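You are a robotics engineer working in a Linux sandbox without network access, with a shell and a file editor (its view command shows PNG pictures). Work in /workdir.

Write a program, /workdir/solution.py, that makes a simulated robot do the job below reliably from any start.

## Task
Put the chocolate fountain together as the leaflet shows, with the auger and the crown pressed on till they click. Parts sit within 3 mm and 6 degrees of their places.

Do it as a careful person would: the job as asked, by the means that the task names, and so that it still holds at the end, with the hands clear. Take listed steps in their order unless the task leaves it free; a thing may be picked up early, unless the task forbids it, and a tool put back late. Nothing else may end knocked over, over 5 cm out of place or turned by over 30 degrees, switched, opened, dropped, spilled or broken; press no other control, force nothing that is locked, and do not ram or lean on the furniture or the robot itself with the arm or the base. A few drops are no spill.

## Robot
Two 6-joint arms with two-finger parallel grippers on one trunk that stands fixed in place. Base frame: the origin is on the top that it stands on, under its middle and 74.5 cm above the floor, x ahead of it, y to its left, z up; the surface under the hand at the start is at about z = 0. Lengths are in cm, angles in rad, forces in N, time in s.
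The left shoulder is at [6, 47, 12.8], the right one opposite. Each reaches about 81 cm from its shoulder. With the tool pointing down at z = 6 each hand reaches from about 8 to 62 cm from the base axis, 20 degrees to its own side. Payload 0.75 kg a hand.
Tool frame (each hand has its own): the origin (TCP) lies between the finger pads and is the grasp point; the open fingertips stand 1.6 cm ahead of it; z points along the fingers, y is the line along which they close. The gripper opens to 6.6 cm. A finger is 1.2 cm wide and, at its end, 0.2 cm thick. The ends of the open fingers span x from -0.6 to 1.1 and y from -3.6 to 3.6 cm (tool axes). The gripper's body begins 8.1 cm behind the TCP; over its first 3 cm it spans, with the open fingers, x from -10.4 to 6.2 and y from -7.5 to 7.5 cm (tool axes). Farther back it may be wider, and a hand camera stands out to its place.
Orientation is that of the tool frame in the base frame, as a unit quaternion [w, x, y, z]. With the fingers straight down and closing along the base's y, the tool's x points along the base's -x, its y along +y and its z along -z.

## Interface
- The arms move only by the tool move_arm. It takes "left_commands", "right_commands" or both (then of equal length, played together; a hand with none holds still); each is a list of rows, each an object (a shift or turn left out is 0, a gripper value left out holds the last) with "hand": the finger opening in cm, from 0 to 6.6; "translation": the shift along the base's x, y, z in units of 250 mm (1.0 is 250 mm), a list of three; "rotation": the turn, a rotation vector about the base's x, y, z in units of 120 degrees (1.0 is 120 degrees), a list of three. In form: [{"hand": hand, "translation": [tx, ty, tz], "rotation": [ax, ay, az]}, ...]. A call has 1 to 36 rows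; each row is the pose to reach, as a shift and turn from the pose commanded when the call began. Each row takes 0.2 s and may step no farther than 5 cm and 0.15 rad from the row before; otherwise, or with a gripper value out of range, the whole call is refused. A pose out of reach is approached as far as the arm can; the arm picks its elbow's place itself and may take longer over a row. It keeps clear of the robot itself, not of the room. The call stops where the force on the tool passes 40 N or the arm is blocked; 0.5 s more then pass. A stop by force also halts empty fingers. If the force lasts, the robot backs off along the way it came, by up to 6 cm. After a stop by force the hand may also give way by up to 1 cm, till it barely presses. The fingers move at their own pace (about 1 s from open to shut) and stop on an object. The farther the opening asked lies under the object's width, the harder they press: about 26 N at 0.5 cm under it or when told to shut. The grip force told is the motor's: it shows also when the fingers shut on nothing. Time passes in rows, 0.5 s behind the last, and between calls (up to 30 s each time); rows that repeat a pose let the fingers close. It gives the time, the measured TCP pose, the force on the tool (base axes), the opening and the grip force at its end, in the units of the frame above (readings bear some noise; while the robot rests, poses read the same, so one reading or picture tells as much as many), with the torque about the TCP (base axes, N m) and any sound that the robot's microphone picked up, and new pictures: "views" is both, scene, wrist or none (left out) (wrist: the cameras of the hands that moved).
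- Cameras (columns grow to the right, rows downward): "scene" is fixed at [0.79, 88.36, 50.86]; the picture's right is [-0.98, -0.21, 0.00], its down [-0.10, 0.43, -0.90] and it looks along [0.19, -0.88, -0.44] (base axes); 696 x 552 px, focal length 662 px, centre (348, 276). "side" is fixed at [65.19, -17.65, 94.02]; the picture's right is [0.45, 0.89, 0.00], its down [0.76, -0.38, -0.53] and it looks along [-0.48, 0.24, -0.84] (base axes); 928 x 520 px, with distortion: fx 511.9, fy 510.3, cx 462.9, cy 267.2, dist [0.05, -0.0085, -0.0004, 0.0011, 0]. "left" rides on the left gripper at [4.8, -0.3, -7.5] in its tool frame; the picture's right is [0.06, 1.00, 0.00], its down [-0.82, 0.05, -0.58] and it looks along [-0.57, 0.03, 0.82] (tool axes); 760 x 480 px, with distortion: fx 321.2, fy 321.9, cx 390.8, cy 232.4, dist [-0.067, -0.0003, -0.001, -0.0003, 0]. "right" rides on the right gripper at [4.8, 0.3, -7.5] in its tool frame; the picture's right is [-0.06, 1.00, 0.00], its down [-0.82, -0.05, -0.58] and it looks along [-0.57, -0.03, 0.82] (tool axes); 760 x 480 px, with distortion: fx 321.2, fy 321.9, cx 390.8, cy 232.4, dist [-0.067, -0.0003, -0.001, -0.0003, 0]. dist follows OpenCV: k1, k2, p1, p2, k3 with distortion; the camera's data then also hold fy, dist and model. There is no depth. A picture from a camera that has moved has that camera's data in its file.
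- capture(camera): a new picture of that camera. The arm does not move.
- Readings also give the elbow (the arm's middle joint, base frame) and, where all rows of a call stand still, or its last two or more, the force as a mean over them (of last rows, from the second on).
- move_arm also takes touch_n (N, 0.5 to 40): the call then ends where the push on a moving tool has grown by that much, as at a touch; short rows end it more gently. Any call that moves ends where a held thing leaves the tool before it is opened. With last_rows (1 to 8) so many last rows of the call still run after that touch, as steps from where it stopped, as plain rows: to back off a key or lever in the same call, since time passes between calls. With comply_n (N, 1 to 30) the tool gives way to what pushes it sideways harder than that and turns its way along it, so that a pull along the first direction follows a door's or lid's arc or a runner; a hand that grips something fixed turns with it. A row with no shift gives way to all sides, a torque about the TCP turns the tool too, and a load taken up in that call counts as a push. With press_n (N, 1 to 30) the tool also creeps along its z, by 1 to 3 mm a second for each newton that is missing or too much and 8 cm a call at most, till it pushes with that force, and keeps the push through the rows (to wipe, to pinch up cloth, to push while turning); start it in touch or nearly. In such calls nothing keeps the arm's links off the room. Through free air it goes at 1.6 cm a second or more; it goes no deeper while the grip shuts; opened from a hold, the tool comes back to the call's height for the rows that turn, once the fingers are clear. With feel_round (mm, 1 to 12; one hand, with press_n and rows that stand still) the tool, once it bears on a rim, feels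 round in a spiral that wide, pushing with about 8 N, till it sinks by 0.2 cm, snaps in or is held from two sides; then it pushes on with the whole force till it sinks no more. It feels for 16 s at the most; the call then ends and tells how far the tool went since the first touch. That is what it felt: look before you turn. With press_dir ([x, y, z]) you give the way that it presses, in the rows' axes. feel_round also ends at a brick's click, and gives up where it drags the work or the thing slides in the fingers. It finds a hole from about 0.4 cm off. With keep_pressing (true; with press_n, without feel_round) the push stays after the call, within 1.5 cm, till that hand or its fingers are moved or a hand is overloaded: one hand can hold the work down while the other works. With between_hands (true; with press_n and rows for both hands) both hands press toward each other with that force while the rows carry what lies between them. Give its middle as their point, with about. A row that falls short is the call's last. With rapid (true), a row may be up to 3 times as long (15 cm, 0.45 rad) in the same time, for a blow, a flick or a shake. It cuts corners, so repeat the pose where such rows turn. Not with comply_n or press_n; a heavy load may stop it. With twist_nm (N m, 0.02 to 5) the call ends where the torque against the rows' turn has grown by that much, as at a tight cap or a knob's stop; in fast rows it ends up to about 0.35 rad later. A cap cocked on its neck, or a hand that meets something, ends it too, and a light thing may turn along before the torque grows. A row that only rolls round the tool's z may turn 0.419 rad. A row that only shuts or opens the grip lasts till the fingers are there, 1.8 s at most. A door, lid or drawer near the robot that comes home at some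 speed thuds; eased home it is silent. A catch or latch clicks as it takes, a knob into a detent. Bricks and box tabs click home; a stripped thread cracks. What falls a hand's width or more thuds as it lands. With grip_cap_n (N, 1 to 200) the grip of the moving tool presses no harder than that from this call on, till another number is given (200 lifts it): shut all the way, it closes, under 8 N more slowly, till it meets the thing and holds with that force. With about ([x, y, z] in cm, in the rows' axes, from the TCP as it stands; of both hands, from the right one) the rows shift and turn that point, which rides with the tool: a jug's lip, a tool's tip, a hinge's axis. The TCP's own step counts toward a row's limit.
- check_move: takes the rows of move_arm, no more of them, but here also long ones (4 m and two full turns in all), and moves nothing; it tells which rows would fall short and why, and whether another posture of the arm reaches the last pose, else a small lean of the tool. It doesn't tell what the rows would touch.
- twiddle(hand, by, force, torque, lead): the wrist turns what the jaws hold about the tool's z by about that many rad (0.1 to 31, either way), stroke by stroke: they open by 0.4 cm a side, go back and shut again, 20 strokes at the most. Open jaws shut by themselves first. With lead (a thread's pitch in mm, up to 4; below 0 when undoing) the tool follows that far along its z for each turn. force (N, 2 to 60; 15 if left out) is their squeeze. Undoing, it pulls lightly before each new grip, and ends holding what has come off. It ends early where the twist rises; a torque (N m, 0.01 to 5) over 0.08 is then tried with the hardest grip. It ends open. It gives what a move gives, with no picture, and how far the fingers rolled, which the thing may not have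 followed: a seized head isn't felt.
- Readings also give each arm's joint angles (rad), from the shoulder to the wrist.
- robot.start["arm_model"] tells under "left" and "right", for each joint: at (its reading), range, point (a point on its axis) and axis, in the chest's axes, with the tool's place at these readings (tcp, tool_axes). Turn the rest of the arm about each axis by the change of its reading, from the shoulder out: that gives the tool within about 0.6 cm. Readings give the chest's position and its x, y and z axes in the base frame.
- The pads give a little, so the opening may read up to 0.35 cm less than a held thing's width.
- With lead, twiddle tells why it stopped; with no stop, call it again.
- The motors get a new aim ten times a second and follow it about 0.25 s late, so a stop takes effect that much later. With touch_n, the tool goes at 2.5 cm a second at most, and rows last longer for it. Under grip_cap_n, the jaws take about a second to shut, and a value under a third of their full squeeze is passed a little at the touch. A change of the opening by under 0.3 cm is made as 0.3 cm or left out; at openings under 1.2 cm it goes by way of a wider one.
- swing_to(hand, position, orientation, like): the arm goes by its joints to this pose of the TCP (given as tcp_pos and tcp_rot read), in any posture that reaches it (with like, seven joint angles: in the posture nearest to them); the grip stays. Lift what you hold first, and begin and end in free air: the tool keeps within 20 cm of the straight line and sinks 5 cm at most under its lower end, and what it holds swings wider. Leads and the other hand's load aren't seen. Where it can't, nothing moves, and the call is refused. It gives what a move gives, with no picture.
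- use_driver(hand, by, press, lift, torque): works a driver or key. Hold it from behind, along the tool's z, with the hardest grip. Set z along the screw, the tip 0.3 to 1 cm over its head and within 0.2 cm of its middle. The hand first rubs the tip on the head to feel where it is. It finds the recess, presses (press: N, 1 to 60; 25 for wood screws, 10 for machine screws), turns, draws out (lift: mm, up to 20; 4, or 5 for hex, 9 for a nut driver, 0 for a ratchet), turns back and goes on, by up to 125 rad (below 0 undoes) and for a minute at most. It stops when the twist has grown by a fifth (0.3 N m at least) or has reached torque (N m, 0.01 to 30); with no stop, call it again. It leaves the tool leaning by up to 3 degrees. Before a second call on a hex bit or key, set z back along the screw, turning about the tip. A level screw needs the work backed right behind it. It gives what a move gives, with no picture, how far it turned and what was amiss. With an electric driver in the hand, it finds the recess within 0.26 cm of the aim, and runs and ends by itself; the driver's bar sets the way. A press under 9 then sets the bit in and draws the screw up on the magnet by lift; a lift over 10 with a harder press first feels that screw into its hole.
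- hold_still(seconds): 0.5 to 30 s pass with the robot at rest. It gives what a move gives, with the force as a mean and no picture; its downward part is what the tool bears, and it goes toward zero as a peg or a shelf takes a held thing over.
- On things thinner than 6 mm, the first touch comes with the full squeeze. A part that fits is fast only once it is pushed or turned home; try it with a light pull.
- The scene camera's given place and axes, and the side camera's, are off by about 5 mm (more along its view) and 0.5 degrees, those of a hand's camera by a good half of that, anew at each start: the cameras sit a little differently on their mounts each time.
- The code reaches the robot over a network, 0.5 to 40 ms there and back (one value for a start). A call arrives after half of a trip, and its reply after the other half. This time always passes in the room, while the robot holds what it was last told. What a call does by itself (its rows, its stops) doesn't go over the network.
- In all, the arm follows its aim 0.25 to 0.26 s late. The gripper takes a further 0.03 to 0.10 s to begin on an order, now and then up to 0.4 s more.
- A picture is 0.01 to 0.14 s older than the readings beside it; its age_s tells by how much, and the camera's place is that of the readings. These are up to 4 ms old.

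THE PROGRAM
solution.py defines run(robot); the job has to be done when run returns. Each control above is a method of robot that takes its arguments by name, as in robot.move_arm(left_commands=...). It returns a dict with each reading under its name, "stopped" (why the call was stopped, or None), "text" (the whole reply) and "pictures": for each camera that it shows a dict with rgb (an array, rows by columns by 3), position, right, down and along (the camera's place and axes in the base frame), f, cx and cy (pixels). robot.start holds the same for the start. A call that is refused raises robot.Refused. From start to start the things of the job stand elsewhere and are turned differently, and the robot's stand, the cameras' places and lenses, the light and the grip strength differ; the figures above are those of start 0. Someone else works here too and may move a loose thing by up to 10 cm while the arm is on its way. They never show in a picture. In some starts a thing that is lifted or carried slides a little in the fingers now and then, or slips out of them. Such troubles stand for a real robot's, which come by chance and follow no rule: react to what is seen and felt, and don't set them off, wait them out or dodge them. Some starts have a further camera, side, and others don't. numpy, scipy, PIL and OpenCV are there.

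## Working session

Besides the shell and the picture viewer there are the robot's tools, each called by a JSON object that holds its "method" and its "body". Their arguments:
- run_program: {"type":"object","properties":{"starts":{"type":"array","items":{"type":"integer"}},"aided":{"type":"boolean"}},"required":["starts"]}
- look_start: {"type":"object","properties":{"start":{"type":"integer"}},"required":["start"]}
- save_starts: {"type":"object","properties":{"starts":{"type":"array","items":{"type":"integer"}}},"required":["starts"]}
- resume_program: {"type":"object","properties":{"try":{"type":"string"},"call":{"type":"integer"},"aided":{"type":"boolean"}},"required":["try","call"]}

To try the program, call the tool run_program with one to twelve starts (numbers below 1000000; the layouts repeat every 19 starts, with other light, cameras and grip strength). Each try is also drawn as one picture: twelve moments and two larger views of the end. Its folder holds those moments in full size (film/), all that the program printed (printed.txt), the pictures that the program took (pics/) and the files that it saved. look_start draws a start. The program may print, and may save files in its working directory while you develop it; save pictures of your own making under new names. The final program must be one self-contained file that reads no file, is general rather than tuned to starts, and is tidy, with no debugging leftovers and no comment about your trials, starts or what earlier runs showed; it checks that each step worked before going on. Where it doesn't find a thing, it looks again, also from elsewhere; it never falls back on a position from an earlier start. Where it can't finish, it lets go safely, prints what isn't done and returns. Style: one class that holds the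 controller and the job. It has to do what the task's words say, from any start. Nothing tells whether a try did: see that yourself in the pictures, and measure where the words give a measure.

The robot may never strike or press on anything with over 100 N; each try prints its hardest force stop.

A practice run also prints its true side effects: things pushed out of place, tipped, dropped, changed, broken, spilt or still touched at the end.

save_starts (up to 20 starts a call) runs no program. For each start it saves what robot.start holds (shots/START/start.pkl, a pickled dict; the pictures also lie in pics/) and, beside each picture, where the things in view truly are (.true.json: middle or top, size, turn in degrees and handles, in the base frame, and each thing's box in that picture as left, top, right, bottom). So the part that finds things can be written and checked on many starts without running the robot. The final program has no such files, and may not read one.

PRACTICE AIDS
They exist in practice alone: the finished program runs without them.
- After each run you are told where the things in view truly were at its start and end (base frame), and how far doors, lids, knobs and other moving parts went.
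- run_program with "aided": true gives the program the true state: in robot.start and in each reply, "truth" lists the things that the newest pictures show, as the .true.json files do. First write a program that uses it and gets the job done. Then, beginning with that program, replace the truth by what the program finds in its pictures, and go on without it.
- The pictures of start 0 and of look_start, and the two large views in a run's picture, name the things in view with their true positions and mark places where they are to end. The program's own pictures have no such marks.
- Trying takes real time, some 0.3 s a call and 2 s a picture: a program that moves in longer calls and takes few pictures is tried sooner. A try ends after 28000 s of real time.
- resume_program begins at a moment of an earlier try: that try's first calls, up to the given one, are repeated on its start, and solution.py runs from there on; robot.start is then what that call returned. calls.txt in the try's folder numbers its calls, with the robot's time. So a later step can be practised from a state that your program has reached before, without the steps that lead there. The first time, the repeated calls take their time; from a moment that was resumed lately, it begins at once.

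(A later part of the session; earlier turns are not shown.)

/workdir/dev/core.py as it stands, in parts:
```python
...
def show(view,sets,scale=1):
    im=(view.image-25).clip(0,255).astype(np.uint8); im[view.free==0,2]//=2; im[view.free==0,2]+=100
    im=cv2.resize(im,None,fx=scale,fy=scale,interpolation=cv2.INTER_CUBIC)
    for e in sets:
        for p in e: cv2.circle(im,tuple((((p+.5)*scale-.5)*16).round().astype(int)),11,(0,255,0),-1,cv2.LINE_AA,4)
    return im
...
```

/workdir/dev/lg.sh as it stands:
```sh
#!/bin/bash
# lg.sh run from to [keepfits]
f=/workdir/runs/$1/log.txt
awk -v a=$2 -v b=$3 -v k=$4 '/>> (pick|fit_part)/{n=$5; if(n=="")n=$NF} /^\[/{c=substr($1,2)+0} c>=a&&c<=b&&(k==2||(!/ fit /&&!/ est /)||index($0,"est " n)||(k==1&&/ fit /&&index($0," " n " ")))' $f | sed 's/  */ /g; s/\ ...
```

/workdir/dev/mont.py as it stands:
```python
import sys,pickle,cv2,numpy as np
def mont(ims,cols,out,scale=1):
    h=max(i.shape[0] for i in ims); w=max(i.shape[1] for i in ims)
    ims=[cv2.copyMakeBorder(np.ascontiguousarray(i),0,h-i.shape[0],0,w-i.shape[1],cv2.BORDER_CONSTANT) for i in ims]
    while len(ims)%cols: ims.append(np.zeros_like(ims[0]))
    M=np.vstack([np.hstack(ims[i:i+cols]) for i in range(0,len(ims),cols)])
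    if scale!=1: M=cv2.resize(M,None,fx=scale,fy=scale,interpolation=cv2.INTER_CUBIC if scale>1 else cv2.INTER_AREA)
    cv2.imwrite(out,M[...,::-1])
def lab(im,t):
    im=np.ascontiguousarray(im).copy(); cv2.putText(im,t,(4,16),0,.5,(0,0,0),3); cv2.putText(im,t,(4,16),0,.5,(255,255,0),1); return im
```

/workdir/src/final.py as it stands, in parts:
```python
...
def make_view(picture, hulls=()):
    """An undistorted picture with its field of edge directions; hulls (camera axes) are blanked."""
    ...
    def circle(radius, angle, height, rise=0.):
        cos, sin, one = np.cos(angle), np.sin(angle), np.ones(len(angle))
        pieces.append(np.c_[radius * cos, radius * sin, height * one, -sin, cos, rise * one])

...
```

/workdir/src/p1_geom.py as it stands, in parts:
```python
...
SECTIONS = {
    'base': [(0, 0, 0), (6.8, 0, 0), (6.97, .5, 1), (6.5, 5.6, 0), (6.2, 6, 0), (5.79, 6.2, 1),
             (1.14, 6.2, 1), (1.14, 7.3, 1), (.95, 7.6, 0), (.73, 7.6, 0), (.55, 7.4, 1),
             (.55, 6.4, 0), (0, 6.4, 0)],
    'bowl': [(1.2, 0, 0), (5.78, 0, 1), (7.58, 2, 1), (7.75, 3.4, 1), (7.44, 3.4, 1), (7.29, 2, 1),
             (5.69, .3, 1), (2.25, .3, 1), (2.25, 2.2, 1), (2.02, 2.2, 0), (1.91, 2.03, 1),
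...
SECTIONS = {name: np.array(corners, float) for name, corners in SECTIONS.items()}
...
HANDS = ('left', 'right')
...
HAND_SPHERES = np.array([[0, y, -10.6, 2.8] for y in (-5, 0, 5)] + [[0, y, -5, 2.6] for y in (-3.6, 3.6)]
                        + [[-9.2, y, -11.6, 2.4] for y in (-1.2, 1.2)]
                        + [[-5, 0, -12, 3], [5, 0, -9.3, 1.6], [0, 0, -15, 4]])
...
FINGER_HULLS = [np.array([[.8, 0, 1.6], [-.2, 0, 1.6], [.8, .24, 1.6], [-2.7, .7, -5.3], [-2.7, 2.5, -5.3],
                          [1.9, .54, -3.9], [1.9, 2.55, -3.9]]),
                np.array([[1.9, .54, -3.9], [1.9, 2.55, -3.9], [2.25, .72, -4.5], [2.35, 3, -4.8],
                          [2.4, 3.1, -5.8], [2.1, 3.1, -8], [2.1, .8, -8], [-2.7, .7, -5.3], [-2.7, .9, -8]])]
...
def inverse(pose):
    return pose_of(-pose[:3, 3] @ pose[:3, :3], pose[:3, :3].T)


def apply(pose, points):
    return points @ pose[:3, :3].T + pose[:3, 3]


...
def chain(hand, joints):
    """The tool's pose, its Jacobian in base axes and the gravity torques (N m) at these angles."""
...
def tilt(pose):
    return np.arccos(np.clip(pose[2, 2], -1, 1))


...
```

{"method": "run_program", "body": {"starts": [0,1,2,3], "aided": true}}

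```text
start 0: the program ran to its end; ended at 329 s after 167 calls; force stops 0; side effects: none; picture: runs/008_start0/film.png
truly, at the start (base frame, cm): chocolate fountain base middle [33.7, 2.5, 3.8], turned -9.0 degrees; fountain bowl middle [32.4, 31.4, 2.1], turned -13.0 degrees; fountain tower middle [13.1, 28.5, 6.6], turned 48.0 degrees; large tier middle [38.4, -15.9, 1.7], turned -92.0 degrees; middle tier middle [25.3, -25.5, 1.7], turned -92.0 degrees; small tier middle [25.0, -14.0, 1.7], turned -92.0 degrees; auger middle [23.5, 19.5, 8.0], turned -90.0 degrees; fountain crown middle [39.5, -27.8, 1.8], turned 17.0 degrees; parts tray middle [32.3, -20.2, 0.8], turned -92.0 degrees; parts tray middle [32.0, 26.5, 0.8], turned -90.0 degrees; leaflet middle [57.5, 3.0, 13.3], turned -90.0 degrees
truly, at the end (base frame, cm): chocolate fountain base middle [33.7, 2.5, 3.8], turned -9.0 degrees; fountain bowl middle [33.6, 2.4, 7.9], turned -21.0 degrees; fountain tower middle [33.6, 2.5, 13.1], turned 31.0 degrees; large tier middle [39.6, -16.3, 1.9], turned 161.0 degrees; middle tier middle [25.3, -25.5, 1.7], turned -92.0 degrees; small tier middle [25.0, -14.0, 1.7], turned -92.0 degrees; auger middle [33.7, 2.5, 13.8], turned -83.0 degrees; fountain crown middle [39.5, -27.8, 1.8], turned 17.0 degrees; parts tray middle [32.0, 26.5, 0.8], turned -90.0 degrees; leaflet middle [57.5, 3.0, 13.3], turned -90.0 degrees; parts tray middle [32.3, -20.2, 0.8], turned -92.0 degrees
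^^^^^^^^^^^^^^^^^^^^^^^^^^^^^^^^^^^^^^^^^^^^^^^^^
  File "solution.py", line 642, in drive
    self.send(hand, commands + commands[-1:], opening)
    ~~~~~~~~~^^^^^^^^^^^^^^^^^^^^^^^^^^^^^^^^^^^^^^^^^
  File "solution.py", line 886, in send
    try: super().send(hand, commands, opening)
         ~~~~~~~~~~~~^^^^^^^^^^^^^^^^^^^^^^^^^
  File "solution.py", line 631, in send
    raise RuntimeError(f'the {hand} arm was stopped: {self.reply["stopped"]}')
RuntimeError: the right arm was stopped: stopped in row 30 (right hand): the held thing left the tool; the commanded pose is now the measured one

calls 167 pics 62 time 329.2 cpu 46

start 1: the program ran to its end; ended at 533 s after 338 calls; force stops 0; side effects: none; picture: runs/008_start1/film.png
truly, at the start (base frame, cm): chocolate fountain base middle [25.6, -7.1, 3.8], turned 28.0 degrees; fountain bowl middle [35.0, 19.9, 2.1], turned -91.0 degrees; fountain tower middle [22.7, 26.4, 7.0], turned -57.0 degrees; large tier middle [38.0, -26.0, 1.7], turned -90.0 degrees; middle tier middle [25.2, -36.0, 1.7], turned -90.0 degrees; small tier middle [24.5, -24.5, 1.7], turned -90.0 degrees; auger middle [22.3, 11.2, 8.0], turned -91.0 degrees; fountain crown middle [42.6, -37.2, 1.8], turned -132.0 degrees; parts tray middle [32.0, -30.5, 0.8], turned -90.0 degrees; parts tray middle [30.9, 18.0, 0.8], turned -91.0 degrees; leaflet middle [60.8, -13.0, 13.3], turned -90.0 degrees
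truly, at the end (base frame, cm): chocolate fountain base middle [25.6, -7.1, 3.8], turned 28.0 degrees; fountain bowl middle [25.7, -7.1, 7.9], turned -81.0 degrees; fountain tower middle [25.6, -7.0, 13.1], turned -93.0 degrees; large tier middle [25.6, -7.1, 10.3], turned -89.0 degrees; middle tier middle [25.6, -7.1, 13.5], turned -31.0 degrees; small tier middle [25.6, -7.1, 16.5], turned -71.0 degrees; auger middle [25.6, -7.1, 13.8], turned -94.0 degrees; fountain crown middle [25.7, -7.1, 20.4], turned -64.0 degrees; parts tray middle [30.9, 18.0, 0.8], turned -91.0 degrees; parts tray middle [32.0, -30.5, 0.8], turned -90.0 degrees; leaflet middle [60.8, -13.0, 13.3], turned -90.0 degrees
^^^^^^^^^^^^^^^^^^^^^^^^^^^^^^^^^^^^^^^^^^^^^^^^^^
  File "solution.py", line 642, in drive
    self.send(hand, commands + commands[-1:], opening)
    ~~~~~~~~~^^^^^^^^^^^^^^^^^^^^^^^^^^^^^^^^^^^^^^^^^
  File "solution.py", line 886, in send
    try: super().send(hand, commands, opening)
         ~~~~~~~~~~~~^^^^^^^^^^^^^^^^^^^^^^^^^
  File "solution.py", line 631, in send
    raise RuntimeError(f'the {hand} arm was stopped: {self.reply["stopped"]}')
RuntimeError: the right arm was stopped: stopped in row 5 (right hand): the held thing left the tool; the commanded pose is now the measured one

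calls 338 pics 138 time 532.7 cpu 65

start 2: the program ran to its end; ended at 242 s after 119 calls; force stops 0; side effects: none; picture: runs/008_start2/film.png
truly, at the start (base frame, cm): chocolate fountain base middle [23.4, 2.8, 3.8], turned 27.0 degrees; fountain bowl middle [37.5, 27.6, 2.1], turned 176.0 degrees; fountain tower middle [21.9, 35.3, 7.0], turned 176.0 degrees; large tier middle [38.0, -16.0, 1.7], turned -90.0 degrees; middle tier middle [25.2, -26.0, 1.7], turned -90.0 degrees; small tier middle [26.4, -13.4, 1.7], turned 95.0 degrees; auger middle [23.5, 19.5, 8.0], turned -90.0 degrees; fountain crown middle [39.9, -30.0, 1.8], turned -71.0 degrees; parts tray middle [32.0, -20.5, 0.8], turned -90.0 degrees; leaflet middle [57.8, 4.5, 13.3], turned -90.0 degrees; parts tray middle [32.0, 26.5, 0.8], turned -90.0 degrees
truly, at the end (base frame, cm): chocolate fountain base middle [23.4, 2.8, 3.8], turned 27.0 degrees; fountain bowl middle [23.5, 2.8, 7.9], turned 154.0 degrees; fountain tower middle [23.4, 2.8, 13.1], turned 180.0 degrees; large tier middle [38.0, -16.0, 1.7], turned -90.0 degrees; middle tier middle [25.2, -26.0, 1.7], turned -90.0 degrees; small tier middle [26.4, -13.4, 1.7], turned 95.0 degrees; auger middle [23.9, 21.4, 7.8], turned -90.0 degrees; fountain crown middle [39.9, -30.0, 1.8], turned -71.0 degrees; parts tray middle [32.0, 26.5, 0.8], turned -90.0 degrees; parts tray middle [32.0, -20.5, 0.8], turned -90.0 degrees; leaflet middle [57.8, 4.5, 13.3], turned -90.0 degrees
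ast):
  File "solution.py", line 932, in run
    try: j.run()
         ~~~~~^^
  File "solution.py", line 852, in run
    self.insert(name, self.pick(name))
                      ~~~~~~~~~^^^^^^
  File "solution.py", line 922, in f
    try: return getattr(FountainJob, k)(s, *a, **kw)
                ~~~~~~~~~~~~~~~~~~~~~~~^^^^^^^^^^^^^
  File "solution.py", line 786, in pick
    self.expect(name, hand)
    ~~~~~~~~~~~^^^^^^^^^^^^
  File "solution.py", line 776, in expect
    raise RuntimeError(f'the {name} is not seen where it should be')
RuntimeError: the auger is not seen where it should be

calls 119 pics 45 time 241.9 cpu 41

start 3: the program ran to its end; ended at 559 s after 387 calls; force stops 0; side effects: none; picture: runs/008_start3/film.png
truly, at the start (base frame, cm): chocolate fountain base middle [33.3, 2.7, 3.8], turned 103.0 degrees; fountain bowl middle [35.7, 29.3, 2.1], turned -93.0 degrees; fountain tower middle [16.8, 38.1, 6.6], turned -109.0 degrees; large tier middle [38.2, -15.7, 1.7], turned -92.0 degrees; middle tier middle [25.1, -25.3, 1.7], turned -92.0 degrees; small tier middle [26.5, -14.1, 1.7], turned 0.0 degrees; auger middle [22.8, 21.0, 8.0], turned -93.0 degrees; fountain crown middle [42.4, -26.4, 1.8], turned 99.0 degrees; parts tray middle [31.6, 27.5, 0.8], turned -93.0 degrees; leaflet middle [57.5, 3.0, 13.3], turned -90.0 degrees; parts tray middle [32.0, -20.0, 0.8], turned -92.0 degrees
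truly, at the end (base frame, cm): chocolate fountain base middle [33.3, 2.7, 3.8], turned 103.0 degrees; fountain bowl middle [33.4, 2.7, 7.9], turned -112.0 degrees; fountain tower middle [33.4, 2.6, 13.1], turned -61.0 degrees; large tier middle [33.4, 2.7, 10.3], turned -90.0 degrees; middle tier middle [33.4, 2.6, 13.5], turned -63.0 degrees; small tier middle [33.4, 2.6, 16.5], turned 19.0 degrees; auger middle [33.3, 2.7, 13.8], turned -95.0 degrees; fountain crown middle [33.4, 2.6, 20.3], turned 147.0 degrees; parts tray middle [31.6, 27.5, 0.8], turned -93.0 degrees; leaflet middle [57.5, 3.0, 13.3], turned -90.0 degrees; parts tray middle [32.0, -20.0, 0.8], turned -92.0 degrees
calls 387 pics 144 time 558.8 cpu 68
```

```bash
cd /workdir; dev/lg.sh 008_start0 152 167 1 | head -30; echo; dev/lg.sh 008_start1 312 338 | grep -v '^ ' ; echo; dev/lg.sh 008_start3 366 390
```

```text
[152 296.9] mv l 60 [26.29 25.53 33.32] off [-0.14 0.02 -0.04] dq [-1 -4 -2 13 2 -6] F [4 -1 3] w 6.58 0.0
[153 298.6] mv l 6 [26.45 25.57 25.99] off [0.01 0.08 -0.01] dq [5 -1 -2 9 4 -0] F [1 1 4] w 6.58 0.0
[153 298.6] >> pick large tier
[154 300.7] mv r 7 [27 -20.7 33.3] off [-0.03 -0.08 0.06] dq [-0 -5 -2 -10 -2 7] F [2 2 -5] w 6.61 0.0
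[155 306.2] mv r 25 [38.54 -16.63 25.83] off [0.03 -0.05 -0.07] dq [2 -2 1 -9 -3 -2] F [-9 -4 -4] w 6.61 0.1
[156 308.9] mv r 11 [38.44 -16.55 12.07] off [-0.08 0.04 -0.14] dq [3 2 0 -5 -1 0] F [1 -0 4] w 6.61 0.1
[157 308.9] fit r large tier q 0.39 in 0.69 sh 1.00 n 393 [-0.05 0.13 0.16 0.63 0.37 0.02] 
[157 308.9] est large tier [38 -15.81 0.35] tilt [0.5 -0.6] ERR [-0.39 0.08 -0.1 ] true z 0.4 tilt 0 
[158 311.5] mv r 9 [38.49 -16.59 6.14] off [0.01 -0.08 -0.06] dq [1 -1 1 -8 -3 4] F [2 0 4] w 6.61 0.0
[159 311.5] fit r large tier q 0.46 in 0.72 sh 0.91 n 433 [0.01 -0.05 0.15 0.19 0.18 0.01] 
[159 311.5] est large tier [37.99 -15.84 0.37] tilt [0.6 -0.7] ERR [-0.4 0.04 -0.08] true z 0.4 tilt 0 
[160 313.2] mv r 5 [38.5 -16.55 3.15] off [0.04 -0.01 -0.09] dq [2 -0 0 -6 -6 7] F [2 -0 4] w 6.61 0.0
[161 313.2] fit r large tier q 0.47 in 0.64 sh 0.92 n 475 [0.05 -0.05 0.07 0.02 -0.02 0.01] 
[161 313.2] est large tier [37.98 -15.86 0.38] tilt [0.6 -0.6] ERR [-0.4 0.03 -0.07] true z 0.4 tilt 0 
[162 314.3] mv r 2 [38.38 -16.61 3.19] off [-0.09 -0.06 -0.07] dq [0 -1 3 -2 -1 0] F [5 3 -5] w 6.61 0.1
[163 316.4] mv r 6 [38.4 -16.64 3.23] off [-0.07 -0.09 -0.03] dq [-1 -0 2 -0 3 -5] F [6 3 -1] w 4.76 22.7
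[164 318.6] mv r 8 [38.65 -16.61 6.3 ] off [0.19 -0.05 0.04] dq [-1 0 -5 -5 -1 -4] F [3 2 -6] w 4.76 23.0
[165 318.6] fit r large tier q 0.45 in 0.65 sh 0.81 n 417 [-0.05 -0.1 0.07 -0.2 0.1 0 ] 
[165 318.6] est large tier [38.22 -15.93 3.5 ] tilt [0.1 -0.3] ERR [-0.38 0.06 0.05] true z 3.4 tilt 1 right
[165 318.6] >> insert large tier
[166 322.3] mv r 15 [38.8 -16.75 26.58] off [0.13 -0.11 -0.11] dq [-1 0 0 -6 -2 1] F [-10 -4 -5] w 4.76 22.4
[167 329.2] TEXT heard: thud | stopped in row 30 (right hand): the held thing left the tool; the commanded pose is now the measured one
[167 329.2] mv r 36 [33.66 0.51 26.63] off [-0 -0 -0] dq [-0 -0 -0 -0 -0 -0] F [4 4 4] w 3.88 0.1
[167 329.2] RAISE insert the right arm was stopped: stopped in row 30 (right hand): the held thing left the tool; the commanded pose is now the measured one
[167 329.2] Traceback (most recent call last):
 File "solution.py", line 932, in run
 try: j.run()
 ~~~~~^^
 File "solution.py", line 852, in run
 self.insert(name, self.pick(name))

[312 513.9] mv r 2 [25.59 -7.43 25.31] off [-0.11 -0.03 -0.18] dq [2 0 4 -1 1 3] F [1 2 4] w 5.26 26.5
[314 513.9] est crown [25.83 -7.22 22.46] tilt [0.2 0.4] ERR [0.04 0.09 -0.09] true z 22.5 tilt 0 right
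[314 513.9] >> line_up crown tower 13.2 0 0.5
[315 516.2] mv r 6 [25.51 -7.42 22.73] off [0.07 -0.12 -0.13] dq [-4 0 2 6 2 -8] F [1 2 4] w 5.26 25.7
[316 517.1] mv r 2 [25.43 -7.26 22.79] off [-0 0.04 -0.07] dq [1 3 -1 -0 1 8] F [-2 -4 -2] w 5.26 25.5
[318 517.1] est crown [25.71 -6.93 19.9 ] tilt [0.2 -0 ] ERR [0.01 0.07 -0.05] true z 19.9 tilt 1 right
[319 518.6] mv r 2 [25.47 -6.8 22.79] off [-0.04 0.03 -0.05] dq [-1 -1 4 5 -7 -2] F [-2 -8 -3] w 5.26 25.3
[321 518.6] est crown [25.77 -6.46 19.91] tilt [0 -0.2] ERR [0.07 0.04 -0.04] true z 19.9 tilt 1 right
[322 520.1] mv r 2 [25.3 -7.31 22.61] off [-0.18 0.06 -0.24] dq [3 2 3 4 -2 -5] F [1 9 2] w 5.26 26.2
[323 521.0] mv r 2 [25.52 -7.38 22.9 ] off [0.04 -0.02 0.05] dq [-1 -0 -2 2 2 4] F [-0 1 -6] w 5.26 25.9
[325 521.0] est crown [25.8 -7.02 20.02] tilt [0.1 -0.2] ERR [0.01 0.07 -0.03] true z 20.0 tilt 1 right
[326 523.8] mv r 8 [25.51 -7.06 21.81] off [0.06 0.24 0.62] dq [4 -2 -12 -10 1 11] F [-0 -0 11] w 5.24 24.7
[328 523.8] est crown [25.76 -6.81 18.95] tilt [0.1 0.4] ERR [0.06 0.1 -0.1 ] true z 19.0 tilt 0 right
[328 523.8] >> press crown
[329 525.8] mv r 5 [25.49 -7.16 21.78] off [0.04 0.16 0.59] dq [1 -7 -4 -7 -8 4] F [0 4 14] w 5.24 25.4
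[331 525.8] est crown [25.74 -6.9 18.93] tilt [-0.1 0.4] ERR [0.04 0.11 -0.12] true z 19.0 tilt 0 right
[332 527.9] mv r 5 [25.43 -7.3 21.61] off [-0 0.02 0.43] dq [3 -6 -4 -9 2 8] F [1 1 17] w 5.22 24.8
[334 527.9] est crown [25.71 -6.98 18.87] tilt [0.3 -0.2] ERR [0.02 0.11 -0.08] true z 18.8 tilt 2 right
[335 530.0] mv r 5 [25.29 -7.5 20.82] off [-0.15 -0.18 -0.36] dq [5 2 4 -5 10 12] F [2 4 14] w 5.21 24.2
[337 530.0] est crown [25.6 -7.05 18.4 ] tilt [0.4 0.2] ERR [0.11 0.25 -0.65] true z 19.0 tilt 1 right
[338 532.7] TEXT stopped in row 5 (right hand): the held thing left the tool; the commanded pose is now the measured one
[338 532.7] mv r 5 [24.77 -8.27 18.41] off [-0 -0 -0] dq [-0 -0 -0 -0 -0 -0] F [-0 0 2] w 4.19 0.1
[338 532.7] RAISE press the right arm was stopped: stopped in row 5 (right hand): the held thing left the tool; the commanded pose is now the measured one
[338 532.7] Traceback (most recent call last):
RuntimeError: the right arm was stopped: stopped in row 5 (right hand): the held thing left the tool; the commanded pose is now the measured one


[366 541.0] mv r 2 [33.12 1.84 23.12] off [0.1 0 0.29] dq [-2 -4 -0 0 -6 3] F [1 1 -3] w 5.22 20.0
[367 541.9] mv r 2 [32.93 1.85 22.84] off [-0.08 0.01 -0 ] dq [1 -1 0 3 1 -3] F [-2 -3 1] w 5.22 20.2
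[369 541.9] est crown [33.27 2.23 20.03] tilt [0 -0.1] ERR [-0.03 -0.38 -0.02] true z 20.0 tilt 0 right
[370 544.6] mv r 8 [32.98 2.01 21.76] off [-0.02 0.19 0.54] dq [1 -1 -13 3 4 -9] F [1 2 10] w 5.22 19.3
[372 544.6] est crown [33.35 2.41 18.97] tilt [0.2 0.2] ERR [-0.05 -0.49 -0.08] true z 19.0 tilt 1 right
[372 544.6] >> press crown
[373 546.6] mv r 5 [33.01 1.94 21.75] off [0 0.12 0.52] dq [-0 -5 -5 4 -5 -8] F [2 4 14] w 5.22 19.6
[375 546.6] est crown [33.34 2.33 18.95] tilt [0.4 0.4] ERR [-0.05 -0.46 -0.1 ] true z 19.0 tilt 1 right
[376 548.7] mv r 5 [32.89 1.82 21.75] off [-0.1 0.01 0.51] dq [1 -7 -3 2 2 2] F [1 6 19] w 5.22 20.1
[378 548.7] est crown [33.27 2.23 18.95] tilt [-0.2 -0.2] ERR [-0.03 -0.38 0 ] true z 19.0 tilt 0 right
[379 550.7] TEXT heard: snap
[379 550.7] mv r 5 [32.8 1.7 21.6] off [-0.19 -0.1 0.35] dq [0 -9 1 10 4 -2] F [2 0 17] w 5.22 20.5
[381 550.7] est crown [33.19 2.13 18.84] tilt [-0.3 -0.7] ERR [-0.11 -0.48 -0.11] true z 18.9 tilt 1 right
[382 553.6] mv r 9 [32.92 1.88 21.57] off [-0.08 0.09 0.33] dq [1 -6 2 1 -8 1] F [1 0 8] w 5.22 19.2
[382 553.6] >> release crown
[383 555.5] mv r 6 [32.83 1.82 20.88] off [-0.17 0.04 -0.37] dq [1 2 7 5 -5 -9] F [0 1 3] w 6.6 0.0
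[384 557.0] mv r 5 [32.78 1.78 22.67] off [-0.05 -0.04 -0.21] dq [1 3 -2 1 8 -5] F [2 2 -5] w 6.6 0.0
[385 558.8] mv r 6 [32.81 1.81 22.75] off [-0.02 -0.01 -0.13] dq [0 3 -3 2 7 -6] F [1 2 -5] w 6.6 0.0
[387 558.8] est crown [33.63 2.36 18.86] tilt [0.2 -0 ] ERR [0.24 -0.24 -0.09] true z 18.9 tilt 0 base
```

View /workdir/runs/008_start0/film.png

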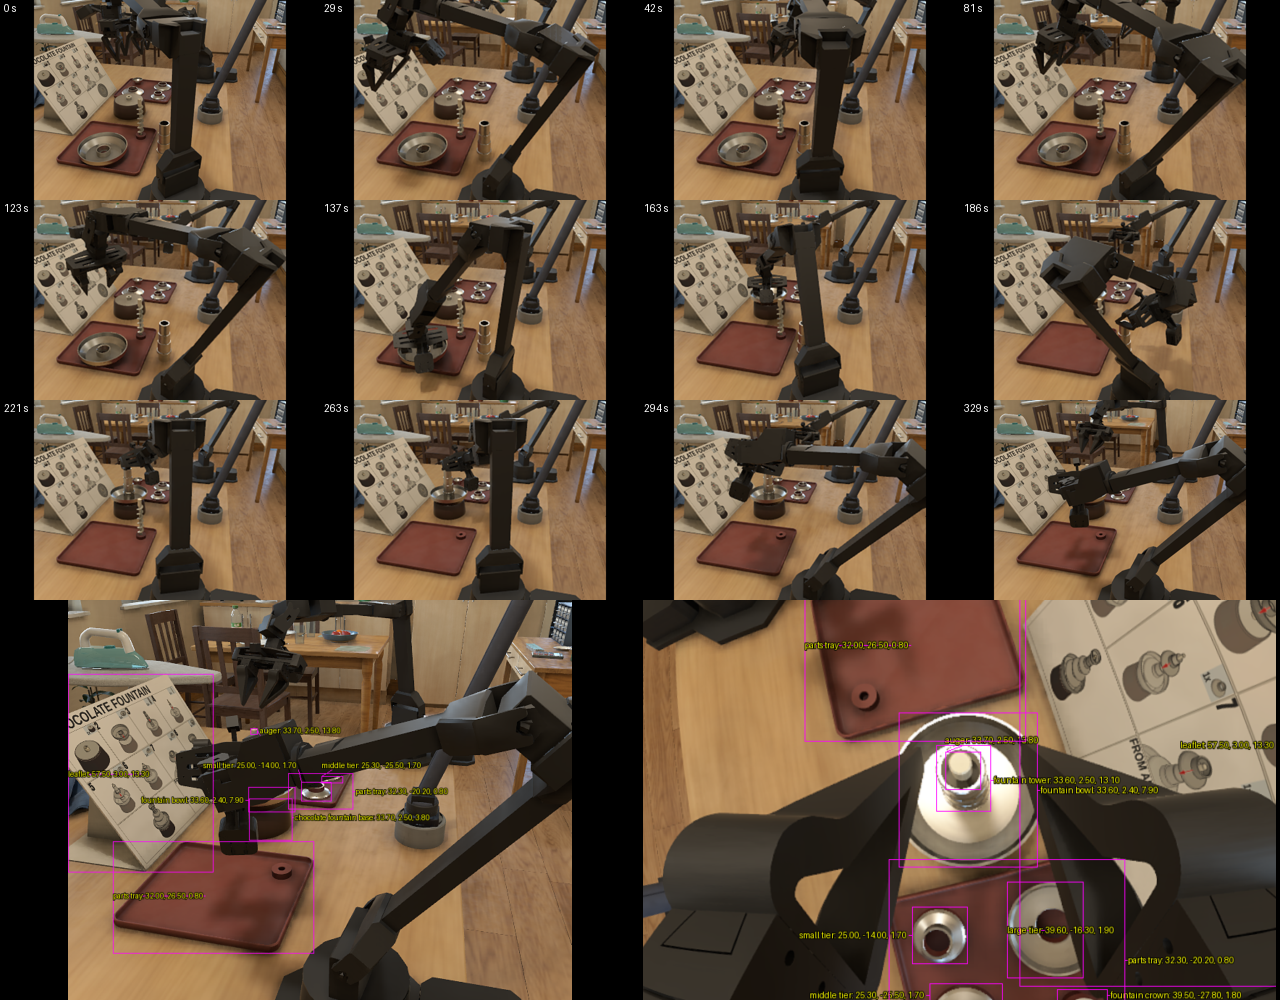

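```bash
cd /workdir/dev; cat > sh.py <<'E'
from core import *
import sys
# sh.py run cols scale n...   (n:x0,y0,x1,y1 crops)
D=pickle.load(open(f'../runs/{sys.argv[1]}/log.pkl','rb')); ims=[]; cols=int(sys.argv[2]); sc=float(sys.argv[3])
for a in sys.argv[4:]:
    n,*box=a.split(':'); raw=n.endswith('r'); n=int(n.rstrip('r'))
    s=min(D['shots'],key=lambda s:abs(s['n']-n)); p=dict(s['pic']); p['rgb']=cv2.imdecode(p['rgb'],1)
    v=make_view(p); v.free[:]=1; im=show(v,[] if raw else [f[2][::2] for f in s['fits'].values() if f[0]],sc)
    for f in s['fits'].values():
        if not f[0] and not raw:
            for q in f[2][::2]: cv2.circle(im,tuple(((q+.5)*sc).astype(int)),1,(255,0,255),-1)
    if box: x0,y0,x1,y1=[int(float(x)*sc) for x in box[0].split(',')]; im=im[y0:y1,x0:x1]
    ims.append(lab(im,f"{s['n']} {s['hand']}"))
mont(ims,cols,'../v/a.png')
E
cat > tr.py <<'E'
from core import *
import sys
# truth history of things: prints changes
for run in sys.argv[2:]:
  D=pickle.load(open(f'../runs/{run}/log.pkl','rb')); last={}
  for s in D['shots']:
    for k,t in s['truth'].items():
        if sys.argv[1] in k:
            v=(t['centre'],t.get('tilt'),t['foot_top_z'])
            if last.get(k)!=v: print(s['n'],k,*v,t['yaw'],s['belief'].parent.get(k)); last[k]=v
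E
python3 tr.py auger 008_start2;  python3 sh.py 008_start2 2 1 115 119; ./lg.sh 008_start2 114 119 2 | head -30
```

```text
10 auger [23.5, 19.5, 8.0] 0 [0.4, 15.6] -90.0 None
73 auger [23.9, 21.4, 7.8] 16 [0.1, 15.5] -90.0 None
[114 224.3] mv l 5 [23.64 3.58 25.59] off [0.12 -0.03 0.19] dq [-1 0 -8 21 2 -26] F [2 -2 -6] w 6.59 0.1
[117 240.5] mv l 63 [22.84 20.41 27.97] off [-0.04 0.08 -0.06] dq [-5 -3 5 13 3 -12] F [2 -6 1] w 6.59 0.0
[118 241.9] mv l 4 [22.9 20.16 24.32] off [0.02 -0.19 0.08] dq [4 4 -2 5 -11 -14] F [-2 1 4] w 6.59 0.0
[119 241.9] fit l base q 0.49 in 0.66 sh 0.90 n 36 [-0.06 0.1 -0.02 -0.01 0.1 -0.01] 
[119 241.9] fit l bowl q 0.38 in 0.72 sh 0.62 n 263 [0.03 0.01 -0.01 0.02 -0.25 0 ] 
[119 241.9] fit l tower q 0.33 in 0.60 sh 0.59 n 135 [0.05 0.26 0.11 0.29 -0.09 -0 ] 
[119 241.9] fit l auger q 0.04 in 0.15 sh 1.00 n 99 [-0.23 -0.23 -0.01 0.41 0.04 -0.7 ] BAD
[119 241.9] est base [23.54 3.01 -0.03] tilt [0 0.6] ERR [0.14 0.25 -0.03] true z 0.0 tilt 0 
[119 241.9] est bowl [23.57 3.12 6.15] tilt [-0.1 -0.1] ERR [0.06 0.32 -0.05] true z 6.2 tilt 0 base
[119 241.9] est tower [23.48 3.09 6.34] tilt [0.1 0.3] ERR [0.09 0.32 -0.16] true z 6.5 tilt 0 base
[119 241.9] RAISE pick the auger is not seen where it should be
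[119 241.9] Traceback (most recent call last):
 File "solution.py", line 932, in run
 try: j.run()
 ~~~~~^^
 File "solution.py", line 852, in run
 self.insert(name, self.pick(name))
 ~~~~~~~~~^^^^^^
 File "solution.py", line 922, in f
 try: return getattr(FountainJob, k)(s, *a, **kw)
 ~~~~~~~~~~~~~~~~~~~~~~~^^^^^^^^^^^^^
 File "solution.py", line 786, in pick
 self.expect(name, hand)
 ~~~~~~~~~~~^^^^^^^^^^^^
 File "solution.py", line 776, in expect
 raise RuntimeError(f'the {name} is not seen where it should be')
RuntimeError: the auger is not seen where it should be
```

View /workdir/v/a.png

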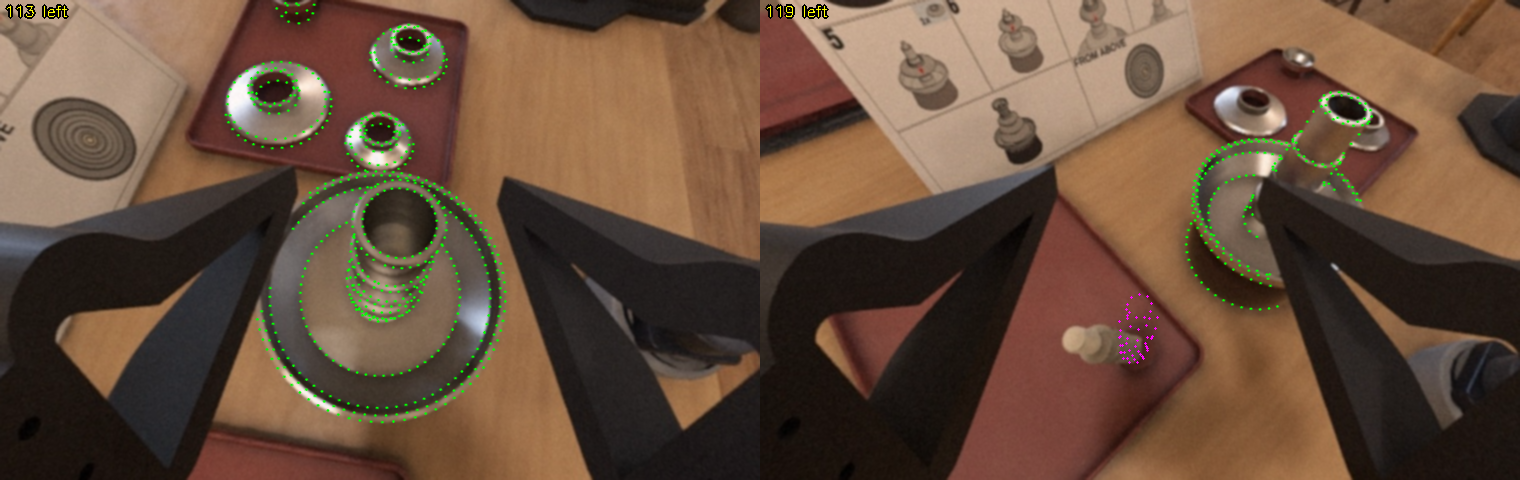

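```bash
cd /workdir/dev; ./lg.sh 008_start2 40 76 | cut -c1-70; cat > u8.py <<'E'
from core import *
D=pickle.load(open(f'../runs/008_start2/log.pkl','rb'))
print([(s['n'],s['truth']['auger']['n'],s['truth']['auger']['tilt']) for s in D['shots'] if 35<s['n']<78])
for m in D['moves']:
    if m['hand']=='left' and 40<m['n']<76:
        a=chain('left',m['q']); C=np.vstack([apply(a.pose,HAND_SPHERES[:,:3]),np.linspace(a.points[2],a.points[4],6)]); r=np.r_[HAND_SPHERES[:,3],[4]*6]
        d=np.hypot(np.maximum(np.hypot(*(C[:,:2]-[23.5,19.5]).T)-1.15,0),np.maximum(C[:,2]-15.6,0))-r; print(m['n'],d.min().round(1),d.argmin(),end='; ')
E
python3 u8.py
```

```text
[40 131.2] mv l 7 [37.32 28.38 11.64] off [0.01 0.07 -0.08] dq [3 2 0 
[41 131.2] est bowl [37.49 27.95 0.32] tilt [0 0] ERR [-0.01 0.36 -0.0
[42 133.7] mv l 9 [37.22 28.37 5.64] off [-0.06 0.05 -0.06] dq [-1 -0 
[43 133.7] est bowl [37.49 27.95 0.32] tilt [0 0] ERR [-0.01 0.35 -0.0
[44 135.4] mv l 5 [37.2 28.22 2.6 ] off [-0.07 -0.11 -0.1 ] dq [-1 4 -
[45 136.3] mv l 2 [37.28 28.39 2.66] off [0 0.06 -0.05] dq [-1 0 0 11 
[46 136.3] est bowl [37.49 27.95 0.32] tilt [0 -0] ERR [-0.01 0.35 -0.
[47 137.4] mv l 2 [37.44 28.18 2.87] off [0.16 -0.14 0.17] dq [-1 0 -7
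[48 138.3] mv l 2 [37.36 28.38 2.77] off [0.09 0.06 0.06] dq [4 -1 0 -
[49 140.4] mv l 6 [37.39 28.42 2.73] off [0.11 0.11 0.02] dq [0 -3 5 -
[50 142.4] mv l 7 [37.31 28.55 5.46] off [0.03 0.23 -0.25] dq [2 3 4 7
[51 142.4] est bowl [37.52 28.14 3.04] tilt [0.4 -0.5] ERR [-0.07 0.32
[51 142.4] >> insert bowl
[52 145.5] mv l 12 [37.37 28.72 20.52] off [0.07 0.18 -0.12] dq [-2 2 
[53 150.8] mv l 24 [23.67 3.64 20.42] off [0.15 0.13 -0.21] dq [4 1 5 
[54 152.8] mv l 7 [23.57 3.62 11.34] off [0.05 0.09 -0.15] dq [4 2 2 -
[56 152.8] est bowl [23.52 3.17 8.03] tilt [0.6 0.7] ERR [0.04 0.39 -0
[56 152.8] >> line_up bowl base 7.6 0 0.5
[57 154.1] mv l 2 [23.57 3.76 10.93] off [0.06 0.17 -0.26] dq [3 1 6 0
[58 155.0] mv l 2 [23.5 3.63 11.11] off [-0.01 0.04 -0.08] dq [-0 1 -0
[60 155.0] est bowl [23.64 3.23 8.23] tilt [-0.2 0 ] ERR [0.13 0.43 -0
[61 156.3] mv l 2 [23.48 3.52 11.23] off [0.01 -0.05 0.11] dq [0 -2 1 
[63 156.3] est bowl [23.57 3.02 8.21] tilt [-0.1 0.3] ERR [0.07 0.43 -
[64 157.7] mv l 2 [23.41 3.55 11.1 ] off [-0.07 -0.02 -0.06] dq [-3 2 
[66 157.7] est bowl [23.48 3.11 8.06] tilt [-0 -0.2] ERR [0.08 0.4 -0.
[67 160.6] mv l 10 [23.53 3.59 9.18] off [0.05 0.02 0.22] dq [2 -3 -4 
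[69 160.6] est bowl [23.6 3.14 6.13] tilt [0.1 -0 ] ERR [0.1 0.34 -0.0
[69 160.6] >> release bowl
[70 162.9] mv l 6 [23.55 3.65 8.96] off [0.07 0.08 -0.02] dq [1 -2 4 4
[71 164.6] mv l 6 [23.69 3.62 11.04] off [0.14 -0.03 0.08] dq [3 -0 -1
[72 166.6] mv l 6 [23.73 3.65 11.13] off [0.17 0 0.17] dq [3 -0 -6 3 7
[74 166.6] est bowl [23.6 3.11 6.14] tilt [-0 -0] ERR [0.1 0.31 -0.06]
[74 166.6] >> watch right
[74 166.6] >> pick tower
[75 169.5] mv l 8 [23.9 3.69 20.37] off [0.18 0.05 0.17] dq [2 -1 -4 7
[76 177.2] mv l 36 [21.72 36.12 21.71] off [-0.03 -0.02 -0.08] dq [-6 
[(41, 41, 0), (43, 43, 0), (46, 46, 0), (51, 51, 0), (55, 55, 0), (56, 56, 0), (59, 59, 0), (60, 60, 0), (62, 62, 0), (63, 63, 0), (65, 65, 0), (66, 66, 0), (68, 68, 0), (69, 69, 0), (73, 73, 16), (74, 74, 16), (77, 77, 16)]
42 9.1 2; 44 9.1 2; 45 9.1 2; 47 9.1 2; 48 9.2 2; 49 9.2 2; 50 9.2 2; 52 13.0 4; 53 7.9 5; 54 -0.7 5; 57 -0.7 5; 58 -0.5 5; 61 -0.5 5; 64 -0.5 5; 67 -1.1 5; 70 -1.1 5; 71 -0.8 5; 72 -0.7 5; 75 8.1 5; 
```

```bash
cd /workdir; cat > solution.py <<'E'
def run(robot):
    for i in range(8):
        r=robot.move_arm(right_commands=[{'translation':[-.6*k/4/25,2.3*k/4/25,0]} for k in (1,2,3,4)],views='wrist')
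        t=[t for t in r['truth'] if t['name']=='large tier']
        print(r['time'],r['right_tcp_pos'],r['right_gripper_width'],r['right_gripper_force'],r['stopped'],r.get('heard'),t and (t[0]['centre'],t[0]['tilt']))
E
```

```text
(no output)
```

{"method": "resume_program", "body": {"try": "008_start0", "call": 166, "aided": true}}

```text
start 0: the program ran to its end; ended at 333 s after 8 calls; force stops 0; side effects: fountain large is still touched; picture: runs/009_start0/film.png
truly, at the start (base frame, cm): chocolate fountain base middle [33.7, 2.5, 3.8], turned -9.0 degrees; fountain bowl middle [32.4, 31.4, 2.1], turned -13.0 degrees; fountain tower middle [13.1, 28.5, 6.6], turned 48.0 degrees; large tier middle [38.4, -15.9, 1.7], turned -92.0 degrees; middle tier middle [25.3, -25.5, 1.7], turned -92.0 degrees; small tier middle [25.0, -14.0, 1.7], turned -92.0 degrees; auger middle [23.5, 19.5, 8.0], turned -90.0 degrees; fountain crown middle [39.5, -27.8, 1.8], turned 17.0 degrees; parts tray middle [32.3, -20.2, 0.8], turned -92.0 degrees; parts tray middle [32.0, 26.5, 0.8], turned -90.0 degrees; leaflet middle [57.5, 3.0, 13.3], turned -90.0 degrees
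truly, at the end (base frame, cm): chocolate fountain base middle [33.7, 2.5, 3.8], turned -9.0 degrees; fountain bowl middle [33.6, 2.4, 7.9], turned -21.0 degrees; fountain tower middle [33.6, 2.5, 13.1], turned 31.0 degrees; large tier middle [33.9, 2.2, 23.6], turned -90.0 degrees; middle tier middle [25.3, -25.5, 1.7], turned -92.0 degrees; small tier middle [25.0, -14.0, 1.7], turned -92.0 degrees; auger middle [33.7, 2.5, 13.8], turned -83.0 degrees; fountain crown middle [39.5, -27.8, 1.8], turned 17.0 degrees; parts tray middle [32.0, 26.5, 0.8], turned -90.0 degrees; leaflet middle [57.5, 3.0, 13.3], turned -90.0 degrees; parts tray middle [32.3, -20.2, 0.8], turned -92.0 degrees
323.6 [38.35, -14.44, 26.26] 4.76 22.8 None None ([38.0, -14.0, 25.0], 1)
324.9 [37.73, -12.14, 26.31] 4.76 22.8 None None ([37.3, -11.6, 24.9], 1)
326.3 [37.13, -9.75, 26.31] 4.76 22.0 None None ([36.7, -9.2, 24.6], 0)
327.6 [36.53, -7.46, 26.22] 4.76 22.7 None None ([36.1, -7.0, 24.4], 1)
328.9 [35.91, -5.21, 26.23] 4.76 22.5 None None ([35.5, -4.7, 24.4], 1)
330.3 [35.44, -2.8, 26.25] 4.72 21.5 None None ([35.0, -2.4, 23.8], 1)
331.6 [34.9, -0.43, 26.17] 4.72 21.4 None None ([34.5, 0.0, 23.7], 1)
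332.9 [34.3, 1.82, 26.13] 4.72 21.4 None None ([33.9, 2.2, 23.6], 0)
```

```bash
cd /workdir/dev; cat > slide.py <<'E'
from core import *
import sys
for run in sys.argv[1:]:
    D=pickle.load(open(f'../runs/{run}/log.pkl','rb')); H={}
    for s in D['shots']:
        for k,p in s['belief'].parent.items():
            if k in SECTIONS and p in HANDS:
                T=inverse(s['belief'].local[k]); H.setdefault(k,[]).append((round(apply(T,FINGER_HULLS[0][1])[2],1),round(180-np.degrees(tilt(T)))))
    for k,v in H.items():
        o=[v[0]]
        for x in v:
            if abs(x[0]-o[-1][0])>.15 or abs(x[1]-o[-1][1])>2: o.append(x)
        print(run,k,' '.join(f'{a}/{b}' for a,b in o))
E
python3 slide.py 007_start0 008_start0 008_start1 008_start2 008_start3; ls ../runs/009_start0/pics; python3 - <<'E'
import cv2,glob
from mont import *
F=sorted(glob.glob('../runs/009_start0/pics/*right.png'))
mont([cv2.imread(f)[60:420,130:650,::-1] for f in (F[0],F[3],F[5],F[-1])],4,'../v/a.png',.8)
E
```

```text
007_start0 bowl 0.9/30
007_start0 tower 11.7/55
007_start0 auger 14.0/65
008_start0 bowl 0.8/30
008_start0 tower 11.6/55
008_start0 auger 14.1/65
008_start0 large tier 1.5/41
008_start1 bowl 1.0/30
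008_start1 tower 11.6/55 11.4/55
008_start1 auger 14.2/65 14.0/65 14.0/62
008_start1 large tier 1.5/42
008_start1 middle tier 1.6/38
008_start1 small tier 1.6/38
008_start1 crown 1.6/38 1.4/39
008_start2 bowl 0.9/30 1.1/29 1.6/29 1.4/29 1.6/29
008_start2 tower 11.5/55
008_start3 bowl 1.1/30
008_start3 tower 11.4/35
008_start3 auger 14.2/65 14.2/60
008_start3 large tier 1.6/42
008_start3 middle tier 1.5/38 1.5/51
008_start3 small tier 1.6/38
008_start3 crown 1.5/38
195_right.json
195_right.png
196_right.json
196_right.png
197_right.json
197_right.png
198_right.json
198_right.png
199_right.json
199_right.png
201_right.json
201_right.png
202_right.json
202_right.png
203_right.json
203_right.png
```

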